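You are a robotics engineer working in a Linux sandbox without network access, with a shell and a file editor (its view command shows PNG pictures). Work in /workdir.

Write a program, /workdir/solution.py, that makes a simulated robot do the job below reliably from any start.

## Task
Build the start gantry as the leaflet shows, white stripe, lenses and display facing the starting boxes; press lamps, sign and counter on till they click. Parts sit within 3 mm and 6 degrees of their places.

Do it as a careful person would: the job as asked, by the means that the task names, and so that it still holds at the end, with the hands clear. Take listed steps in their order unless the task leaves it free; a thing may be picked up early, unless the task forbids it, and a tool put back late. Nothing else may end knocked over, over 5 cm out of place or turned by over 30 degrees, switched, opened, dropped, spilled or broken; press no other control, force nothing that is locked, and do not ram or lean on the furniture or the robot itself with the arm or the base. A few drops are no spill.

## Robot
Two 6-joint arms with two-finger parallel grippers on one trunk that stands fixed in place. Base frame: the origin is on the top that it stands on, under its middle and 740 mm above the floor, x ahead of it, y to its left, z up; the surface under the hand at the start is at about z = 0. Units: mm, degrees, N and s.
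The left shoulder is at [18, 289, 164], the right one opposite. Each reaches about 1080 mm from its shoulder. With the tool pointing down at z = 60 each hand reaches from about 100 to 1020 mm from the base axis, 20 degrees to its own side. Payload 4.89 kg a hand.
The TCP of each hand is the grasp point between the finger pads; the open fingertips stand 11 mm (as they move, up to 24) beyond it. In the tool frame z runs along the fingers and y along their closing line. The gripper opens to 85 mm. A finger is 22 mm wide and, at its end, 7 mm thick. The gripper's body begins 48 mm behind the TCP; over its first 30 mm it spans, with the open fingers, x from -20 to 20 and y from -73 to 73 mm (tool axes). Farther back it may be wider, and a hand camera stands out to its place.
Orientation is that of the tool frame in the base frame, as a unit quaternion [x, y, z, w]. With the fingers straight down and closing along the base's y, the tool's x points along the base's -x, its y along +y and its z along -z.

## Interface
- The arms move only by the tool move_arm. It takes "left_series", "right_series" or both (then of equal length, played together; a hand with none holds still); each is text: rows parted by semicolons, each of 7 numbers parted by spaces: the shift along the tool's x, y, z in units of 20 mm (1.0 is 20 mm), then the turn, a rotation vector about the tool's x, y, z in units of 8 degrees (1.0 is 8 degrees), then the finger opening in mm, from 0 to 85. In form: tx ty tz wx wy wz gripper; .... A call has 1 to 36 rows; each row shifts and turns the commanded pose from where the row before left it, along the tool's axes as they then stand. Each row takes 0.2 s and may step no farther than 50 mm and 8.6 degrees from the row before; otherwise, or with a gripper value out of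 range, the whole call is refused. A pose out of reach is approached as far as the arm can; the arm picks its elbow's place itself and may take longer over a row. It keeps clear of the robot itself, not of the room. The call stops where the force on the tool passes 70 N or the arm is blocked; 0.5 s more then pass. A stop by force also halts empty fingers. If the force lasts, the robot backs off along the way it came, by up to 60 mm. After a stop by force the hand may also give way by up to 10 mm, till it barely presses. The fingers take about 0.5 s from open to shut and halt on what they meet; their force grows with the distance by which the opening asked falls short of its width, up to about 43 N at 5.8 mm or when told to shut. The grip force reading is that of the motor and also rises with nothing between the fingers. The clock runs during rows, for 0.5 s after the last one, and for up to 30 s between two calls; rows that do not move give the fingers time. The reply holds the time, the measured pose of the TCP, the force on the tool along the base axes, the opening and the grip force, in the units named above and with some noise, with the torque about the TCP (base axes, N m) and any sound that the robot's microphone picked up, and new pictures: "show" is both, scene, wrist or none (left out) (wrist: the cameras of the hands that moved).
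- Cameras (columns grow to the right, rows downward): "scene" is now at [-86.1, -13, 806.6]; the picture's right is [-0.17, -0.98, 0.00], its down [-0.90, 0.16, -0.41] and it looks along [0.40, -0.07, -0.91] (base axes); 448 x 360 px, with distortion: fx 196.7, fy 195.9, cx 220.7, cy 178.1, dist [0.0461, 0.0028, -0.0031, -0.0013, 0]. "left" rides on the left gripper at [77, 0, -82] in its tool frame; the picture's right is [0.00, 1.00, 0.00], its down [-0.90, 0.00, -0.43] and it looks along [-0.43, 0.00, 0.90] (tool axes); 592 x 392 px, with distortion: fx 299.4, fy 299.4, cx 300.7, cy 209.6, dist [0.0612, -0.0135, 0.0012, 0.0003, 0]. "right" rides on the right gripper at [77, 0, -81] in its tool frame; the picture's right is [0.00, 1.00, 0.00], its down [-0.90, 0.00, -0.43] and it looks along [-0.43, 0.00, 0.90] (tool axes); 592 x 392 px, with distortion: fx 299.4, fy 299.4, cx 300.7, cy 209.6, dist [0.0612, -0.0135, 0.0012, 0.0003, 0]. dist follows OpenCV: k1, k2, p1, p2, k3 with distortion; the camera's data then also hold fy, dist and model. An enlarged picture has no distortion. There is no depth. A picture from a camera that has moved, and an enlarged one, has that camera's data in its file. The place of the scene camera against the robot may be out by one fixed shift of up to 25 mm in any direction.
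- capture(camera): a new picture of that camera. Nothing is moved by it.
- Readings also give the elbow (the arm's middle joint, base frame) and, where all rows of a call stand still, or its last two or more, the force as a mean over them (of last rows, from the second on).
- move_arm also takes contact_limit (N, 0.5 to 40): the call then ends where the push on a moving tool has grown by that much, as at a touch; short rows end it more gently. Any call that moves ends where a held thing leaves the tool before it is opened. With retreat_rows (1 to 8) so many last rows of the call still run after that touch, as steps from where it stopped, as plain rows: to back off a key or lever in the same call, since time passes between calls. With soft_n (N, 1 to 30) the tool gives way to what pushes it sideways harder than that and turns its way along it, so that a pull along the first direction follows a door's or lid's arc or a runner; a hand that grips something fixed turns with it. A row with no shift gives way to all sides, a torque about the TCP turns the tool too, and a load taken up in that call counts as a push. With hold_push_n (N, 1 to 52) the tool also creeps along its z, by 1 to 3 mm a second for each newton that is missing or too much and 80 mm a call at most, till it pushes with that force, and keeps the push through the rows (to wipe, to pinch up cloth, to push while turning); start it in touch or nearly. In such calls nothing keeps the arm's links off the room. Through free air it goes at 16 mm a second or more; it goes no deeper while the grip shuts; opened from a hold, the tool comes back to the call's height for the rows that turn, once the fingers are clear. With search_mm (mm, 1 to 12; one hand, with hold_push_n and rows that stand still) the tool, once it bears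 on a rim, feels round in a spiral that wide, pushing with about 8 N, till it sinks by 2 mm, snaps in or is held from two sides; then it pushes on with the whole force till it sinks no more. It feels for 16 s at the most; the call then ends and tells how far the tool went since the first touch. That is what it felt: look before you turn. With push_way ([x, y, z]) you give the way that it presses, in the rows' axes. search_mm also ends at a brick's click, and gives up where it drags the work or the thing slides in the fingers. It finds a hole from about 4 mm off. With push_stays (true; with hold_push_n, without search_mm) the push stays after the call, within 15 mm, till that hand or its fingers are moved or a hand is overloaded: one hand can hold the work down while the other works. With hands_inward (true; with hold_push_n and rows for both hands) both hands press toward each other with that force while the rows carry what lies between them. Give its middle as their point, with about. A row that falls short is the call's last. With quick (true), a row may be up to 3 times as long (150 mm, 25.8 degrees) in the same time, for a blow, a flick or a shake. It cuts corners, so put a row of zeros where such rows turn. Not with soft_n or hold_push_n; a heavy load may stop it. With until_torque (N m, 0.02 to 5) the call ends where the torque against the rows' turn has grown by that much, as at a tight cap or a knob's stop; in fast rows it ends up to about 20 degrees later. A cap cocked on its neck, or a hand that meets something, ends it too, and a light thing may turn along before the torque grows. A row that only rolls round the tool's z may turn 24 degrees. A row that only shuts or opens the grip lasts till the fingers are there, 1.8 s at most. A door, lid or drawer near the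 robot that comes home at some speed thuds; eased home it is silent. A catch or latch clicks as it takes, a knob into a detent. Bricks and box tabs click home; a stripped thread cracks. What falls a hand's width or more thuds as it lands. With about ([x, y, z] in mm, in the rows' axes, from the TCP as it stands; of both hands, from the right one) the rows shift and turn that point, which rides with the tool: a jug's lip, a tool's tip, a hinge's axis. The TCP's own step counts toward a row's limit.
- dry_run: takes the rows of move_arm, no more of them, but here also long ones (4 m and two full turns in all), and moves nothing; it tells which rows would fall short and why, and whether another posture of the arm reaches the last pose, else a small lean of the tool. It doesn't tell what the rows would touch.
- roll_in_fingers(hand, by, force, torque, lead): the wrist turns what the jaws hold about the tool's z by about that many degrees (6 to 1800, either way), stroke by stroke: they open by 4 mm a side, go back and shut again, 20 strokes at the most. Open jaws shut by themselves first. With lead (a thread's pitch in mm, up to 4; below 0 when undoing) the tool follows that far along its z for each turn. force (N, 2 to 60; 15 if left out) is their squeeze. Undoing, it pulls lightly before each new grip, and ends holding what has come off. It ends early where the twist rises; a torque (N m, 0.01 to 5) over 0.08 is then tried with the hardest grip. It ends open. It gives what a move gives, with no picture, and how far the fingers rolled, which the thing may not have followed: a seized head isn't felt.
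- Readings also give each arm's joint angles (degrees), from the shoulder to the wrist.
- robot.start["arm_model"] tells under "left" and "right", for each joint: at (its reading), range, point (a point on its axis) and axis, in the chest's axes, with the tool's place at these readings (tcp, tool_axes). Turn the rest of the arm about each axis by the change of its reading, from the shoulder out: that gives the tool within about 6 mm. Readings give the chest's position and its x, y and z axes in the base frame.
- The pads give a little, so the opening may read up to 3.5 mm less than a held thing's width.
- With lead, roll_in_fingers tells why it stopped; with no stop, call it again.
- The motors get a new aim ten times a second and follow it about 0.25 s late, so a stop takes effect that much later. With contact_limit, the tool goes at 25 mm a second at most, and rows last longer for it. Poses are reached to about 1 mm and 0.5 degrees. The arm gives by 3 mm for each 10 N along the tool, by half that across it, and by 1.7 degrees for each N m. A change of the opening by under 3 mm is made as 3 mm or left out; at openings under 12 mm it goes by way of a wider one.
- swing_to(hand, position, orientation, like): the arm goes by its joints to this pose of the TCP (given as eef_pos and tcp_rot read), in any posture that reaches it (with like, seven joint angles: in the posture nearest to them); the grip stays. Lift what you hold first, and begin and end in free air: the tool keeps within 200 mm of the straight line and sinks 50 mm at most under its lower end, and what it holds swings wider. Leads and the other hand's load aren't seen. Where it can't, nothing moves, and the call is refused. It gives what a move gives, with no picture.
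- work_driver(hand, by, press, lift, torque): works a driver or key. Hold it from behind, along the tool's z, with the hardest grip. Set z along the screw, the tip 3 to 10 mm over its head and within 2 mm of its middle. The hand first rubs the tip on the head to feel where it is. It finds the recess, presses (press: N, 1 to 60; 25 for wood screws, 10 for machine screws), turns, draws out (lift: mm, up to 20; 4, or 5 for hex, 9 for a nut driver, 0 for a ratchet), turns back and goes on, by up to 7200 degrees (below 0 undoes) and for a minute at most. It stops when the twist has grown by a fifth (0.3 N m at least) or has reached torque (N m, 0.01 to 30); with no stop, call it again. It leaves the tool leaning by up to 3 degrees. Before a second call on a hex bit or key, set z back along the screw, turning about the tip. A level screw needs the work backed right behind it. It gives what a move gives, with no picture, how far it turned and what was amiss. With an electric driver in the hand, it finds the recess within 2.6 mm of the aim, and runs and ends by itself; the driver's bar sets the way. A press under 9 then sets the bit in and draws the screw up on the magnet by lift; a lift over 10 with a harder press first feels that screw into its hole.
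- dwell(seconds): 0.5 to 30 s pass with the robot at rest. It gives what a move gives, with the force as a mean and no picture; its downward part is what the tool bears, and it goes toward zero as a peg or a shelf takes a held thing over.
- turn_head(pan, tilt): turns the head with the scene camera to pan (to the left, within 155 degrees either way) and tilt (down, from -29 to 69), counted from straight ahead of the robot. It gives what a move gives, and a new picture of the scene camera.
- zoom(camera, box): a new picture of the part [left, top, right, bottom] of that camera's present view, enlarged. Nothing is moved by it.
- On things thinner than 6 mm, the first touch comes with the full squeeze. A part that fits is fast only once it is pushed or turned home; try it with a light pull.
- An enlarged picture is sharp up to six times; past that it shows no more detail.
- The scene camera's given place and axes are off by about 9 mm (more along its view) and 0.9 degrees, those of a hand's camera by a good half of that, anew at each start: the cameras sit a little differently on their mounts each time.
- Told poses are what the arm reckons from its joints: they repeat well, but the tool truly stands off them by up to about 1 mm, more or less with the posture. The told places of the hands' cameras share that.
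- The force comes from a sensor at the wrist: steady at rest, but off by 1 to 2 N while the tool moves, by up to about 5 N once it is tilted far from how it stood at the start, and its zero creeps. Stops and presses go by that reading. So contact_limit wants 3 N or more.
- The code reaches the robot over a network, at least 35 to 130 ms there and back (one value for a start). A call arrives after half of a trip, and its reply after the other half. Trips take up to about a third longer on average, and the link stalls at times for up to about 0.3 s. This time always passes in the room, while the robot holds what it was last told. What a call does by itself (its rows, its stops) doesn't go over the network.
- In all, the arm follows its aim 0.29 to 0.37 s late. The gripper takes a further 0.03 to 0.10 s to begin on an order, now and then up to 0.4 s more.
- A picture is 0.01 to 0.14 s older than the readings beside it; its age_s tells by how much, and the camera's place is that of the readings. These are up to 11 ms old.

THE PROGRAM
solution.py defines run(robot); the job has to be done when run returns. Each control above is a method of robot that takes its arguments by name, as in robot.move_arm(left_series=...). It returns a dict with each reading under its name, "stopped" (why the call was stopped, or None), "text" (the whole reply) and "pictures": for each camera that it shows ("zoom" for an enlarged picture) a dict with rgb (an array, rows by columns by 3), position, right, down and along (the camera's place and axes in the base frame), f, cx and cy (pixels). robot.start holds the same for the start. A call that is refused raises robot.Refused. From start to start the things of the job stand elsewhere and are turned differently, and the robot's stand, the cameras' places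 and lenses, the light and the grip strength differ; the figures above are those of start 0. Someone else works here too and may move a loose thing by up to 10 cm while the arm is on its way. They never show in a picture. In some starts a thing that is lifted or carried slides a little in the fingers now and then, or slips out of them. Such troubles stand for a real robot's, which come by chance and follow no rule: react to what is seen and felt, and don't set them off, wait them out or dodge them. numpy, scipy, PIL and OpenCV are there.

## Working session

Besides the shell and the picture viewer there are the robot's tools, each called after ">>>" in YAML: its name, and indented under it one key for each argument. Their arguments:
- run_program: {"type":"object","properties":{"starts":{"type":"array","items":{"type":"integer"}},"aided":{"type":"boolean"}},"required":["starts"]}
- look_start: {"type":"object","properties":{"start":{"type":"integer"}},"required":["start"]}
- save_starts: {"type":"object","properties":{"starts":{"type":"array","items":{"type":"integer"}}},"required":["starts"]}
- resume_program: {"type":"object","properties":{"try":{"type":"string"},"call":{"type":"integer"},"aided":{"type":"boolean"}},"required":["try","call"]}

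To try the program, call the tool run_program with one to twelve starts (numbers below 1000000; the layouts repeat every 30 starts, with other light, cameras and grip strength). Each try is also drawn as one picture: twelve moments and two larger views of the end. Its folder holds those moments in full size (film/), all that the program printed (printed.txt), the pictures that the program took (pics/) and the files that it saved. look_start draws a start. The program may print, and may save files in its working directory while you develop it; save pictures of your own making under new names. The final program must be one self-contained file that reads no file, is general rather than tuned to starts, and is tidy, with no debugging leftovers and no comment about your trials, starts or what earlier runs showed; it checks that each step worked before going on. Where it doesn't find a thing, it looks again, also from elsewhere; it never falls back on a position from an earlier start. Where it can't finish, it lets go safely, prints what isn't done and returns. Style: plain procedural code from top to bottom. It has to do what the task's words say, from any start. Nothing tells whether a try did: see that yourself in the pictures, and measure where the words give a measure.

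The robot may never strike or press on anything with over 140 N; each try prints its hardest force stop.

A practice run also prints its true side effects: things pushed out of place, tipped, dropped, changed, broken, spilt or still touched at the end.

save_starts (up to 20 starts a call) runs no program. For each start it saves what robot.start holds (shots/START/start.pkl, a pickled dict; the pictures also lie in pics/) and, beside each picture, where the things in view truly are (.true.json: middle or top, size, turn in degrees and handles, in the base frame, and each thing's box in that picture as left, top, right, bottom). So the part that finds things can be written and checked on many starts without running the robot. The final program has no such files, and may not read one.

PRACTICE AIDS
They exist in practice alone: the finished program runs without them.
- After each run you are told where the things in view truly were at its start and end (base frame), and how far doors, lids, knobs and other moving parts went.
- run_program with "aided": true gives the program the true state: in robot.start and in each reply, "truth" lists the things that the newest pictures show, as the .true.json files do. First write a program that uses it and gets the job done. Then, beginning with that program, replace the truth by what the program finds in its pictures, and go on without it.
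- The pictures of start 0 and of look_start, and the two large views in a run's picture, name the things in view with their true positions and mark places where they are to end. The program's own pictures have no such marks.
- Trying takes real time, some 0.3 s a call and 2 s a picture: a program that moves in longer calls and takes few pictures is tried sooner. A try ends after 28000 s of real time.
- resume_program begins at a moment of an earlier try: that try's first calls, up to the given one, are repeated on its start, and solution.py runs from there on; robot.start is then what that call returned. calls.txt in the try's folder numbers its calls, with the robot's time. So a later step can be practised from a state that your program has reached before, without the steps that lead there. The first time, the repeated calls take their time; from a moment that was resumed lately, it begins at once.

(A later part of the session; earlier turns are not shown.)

View /workdir/runs/040_start26/film.png

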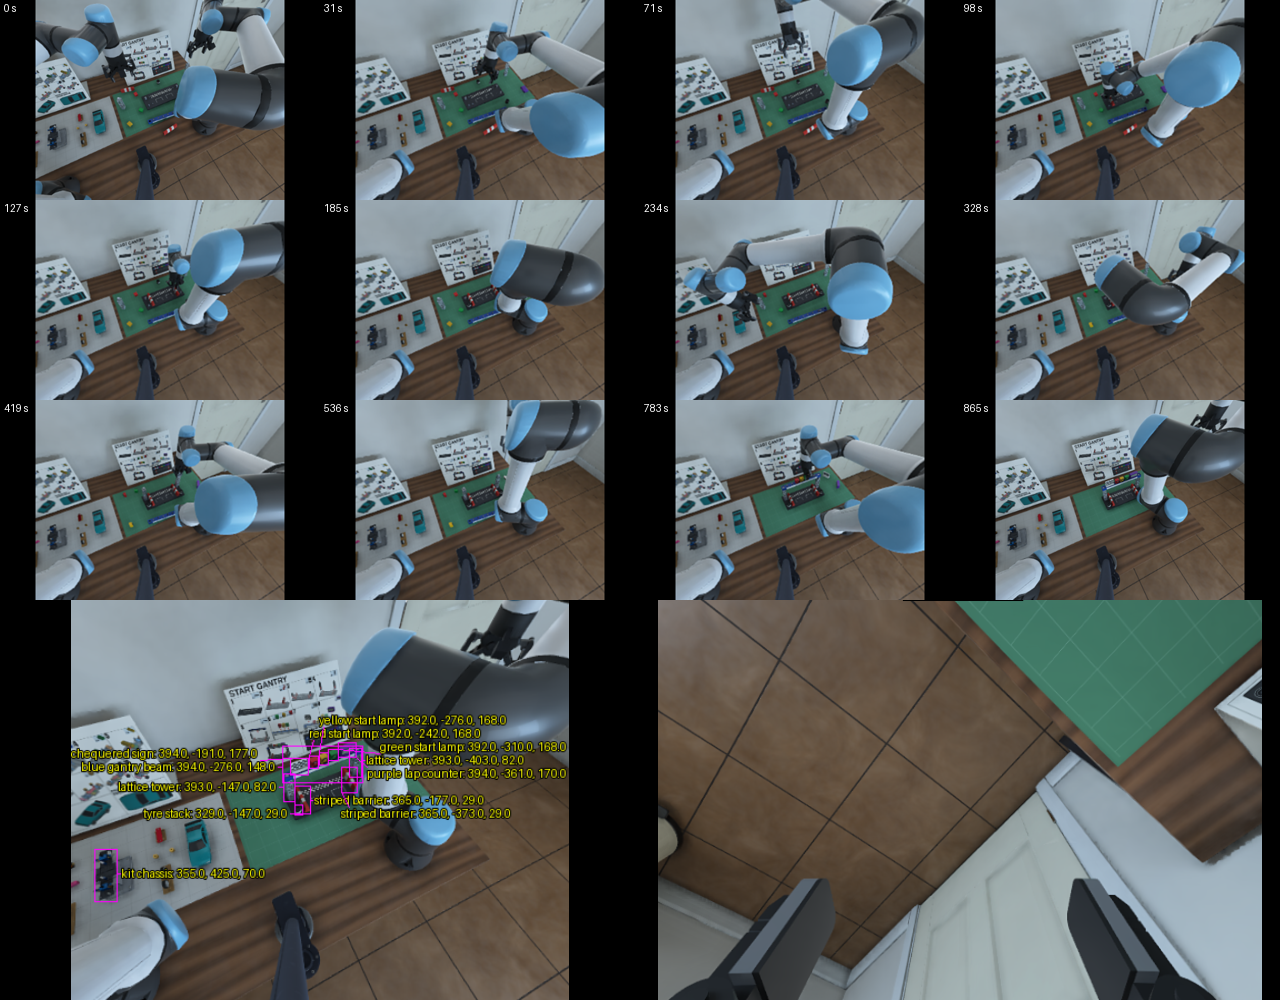

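```bash
cd /workdir; ls runs/040_start26/pics/*.png | tail -16; ls runs/040_start26/film
```

```text
runs/040_start26/pics/520_zoom.png
runs/040_start26/pics/522_zoom.png
runs/040_start26/pics/523_right.png
runs/040_start26/pics/530_zoom.png
runs/040_start26/pics/532_zoom.png
runs/040_start26/pics/533_zoom.png
runs/040_start26/pics/534_zoom.png
runs/040_start26/pics/535_zoom.png
runs/040_start26/pics/536_zoom.png
runs/040_start26/pics/537_zoom.png
runs/040_start26/pics/538_zoom.png
runs/040_start26/pics/539_zoom.png
runs/040_start26/pics/540_zoom.png
runs/040_start26/pics/541_zoom.png
runs/040_start26/pics/542_zoom.png
runs/040_start26/pics/543_zoom.png
00_0s.png
01_31s.png
02_71s.png
03_98s.png
04_127s.png
05_185s.png
06_234s.png
07_328s.png
08_419s.png
09_536s.png
10_783s.png
11_865s.png
```

```bash
cd /workdir; python3 - <<'EOF'
from PIL import Image
import glob
fs=sorted(glob.glob('runs/040_start26/pics/*.png'))[-12:]
ims=[Image.open(f).convert('RGB') for f in fs]
w,h=444,294
S=Image.new('RGB',(4*w,3*h))
for i,m in enumerate(ims): S.paste(m.resize((w,h)),((i%4)*w,(i//4)*h))
S.save('/tmp/a.png')
EOF
```

```text
(no output)
```

View /tmp/a.png

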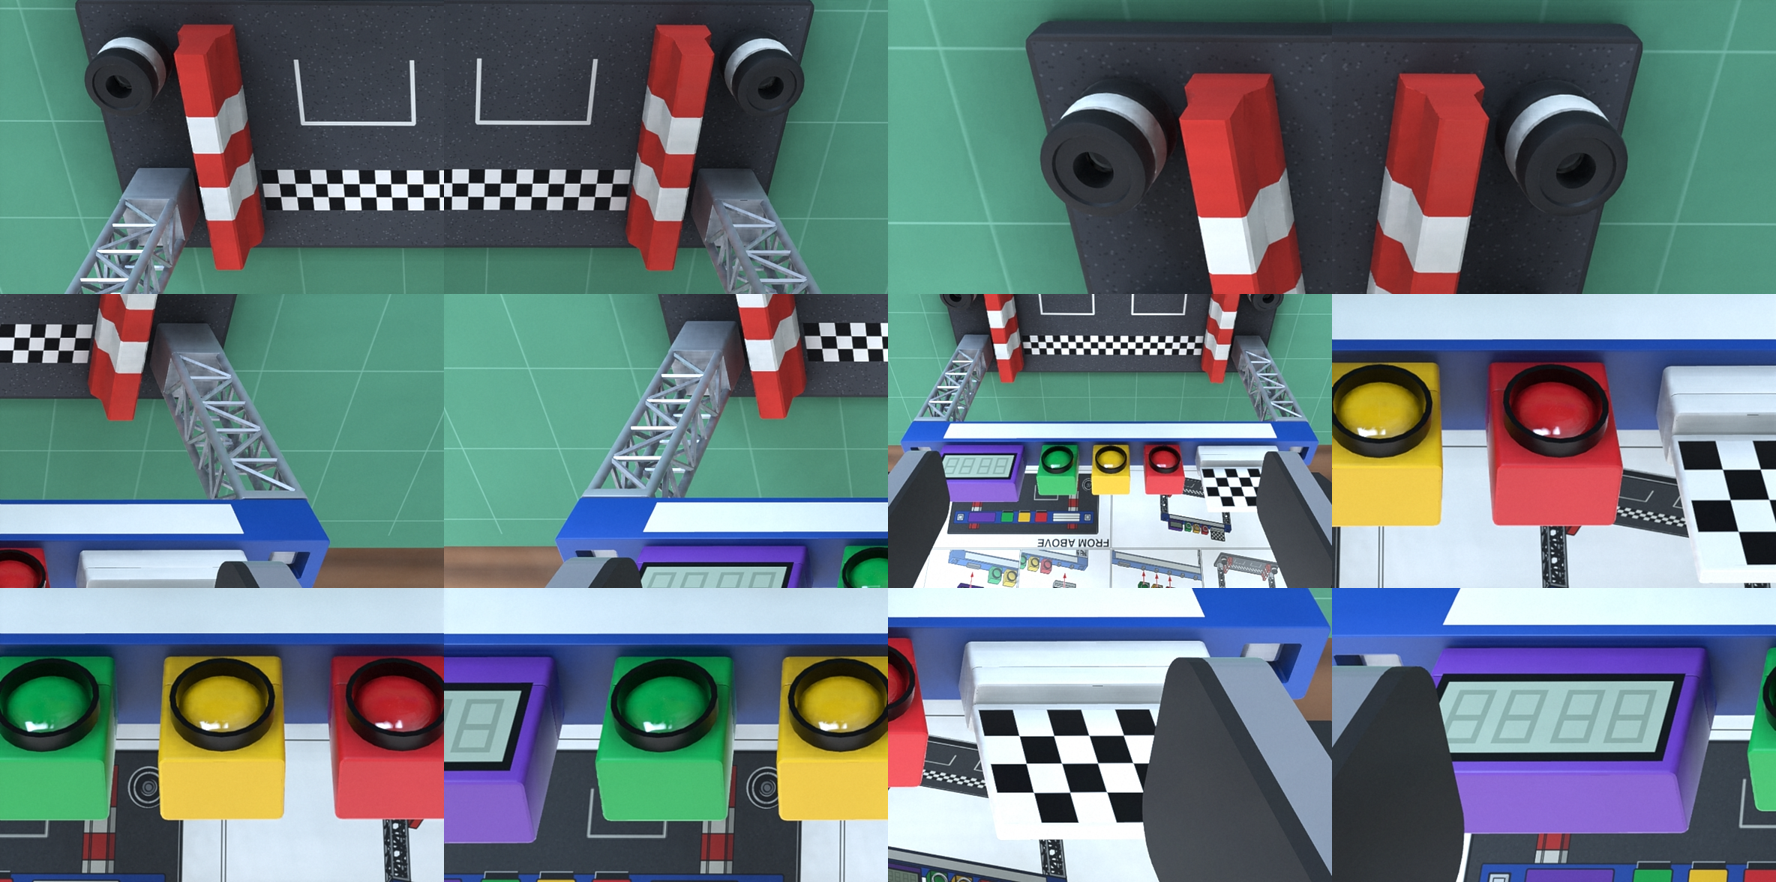

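```bash
cd /workdir; cmp solution.py runs/040_start29/solution.py && echo same; cat runs/040_start2*/printed.txt | sort | uniq -c; tail -22 solution.py
```

```text
same
      1 The barrier is not where it was seen.
      1 The barrier is put aside for a new grip.
      1 The barrier slipped out of the fingers.
      1 The beam slipped out of the fingers.
      1 The lap counter is not where it was seen.
      1 The lap counter slipped out of the fingers.
      1 The red lamp is not where it was seen.
      1 The sign slipped out of the fingers.
     10 The start gantry is built.
      1 The tyre stack is not where it was seen.
      1 The tyre stack slipped out of the fingers.


def stand_clear(job):
    """Lay down what a hand still holds, and move both arms aside."""
    for hand in SIDE:
        if held_by(job, hand):
            lay_down(job, held_by(job, hand))
        park(job, hand)


def run(robot):
    job = new_job(robot)
    for _ in range(3):
        try:
            build(job)
        except Exception as trouble:
            print("Trouble:", trouble)
        stand_clear(job)
        if not steps_left(job):
            print("The start gantry is built.")
            return
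    print("Not in place:", ", ".join(kind["name"] for kind, _ in steps_left(job)))
```

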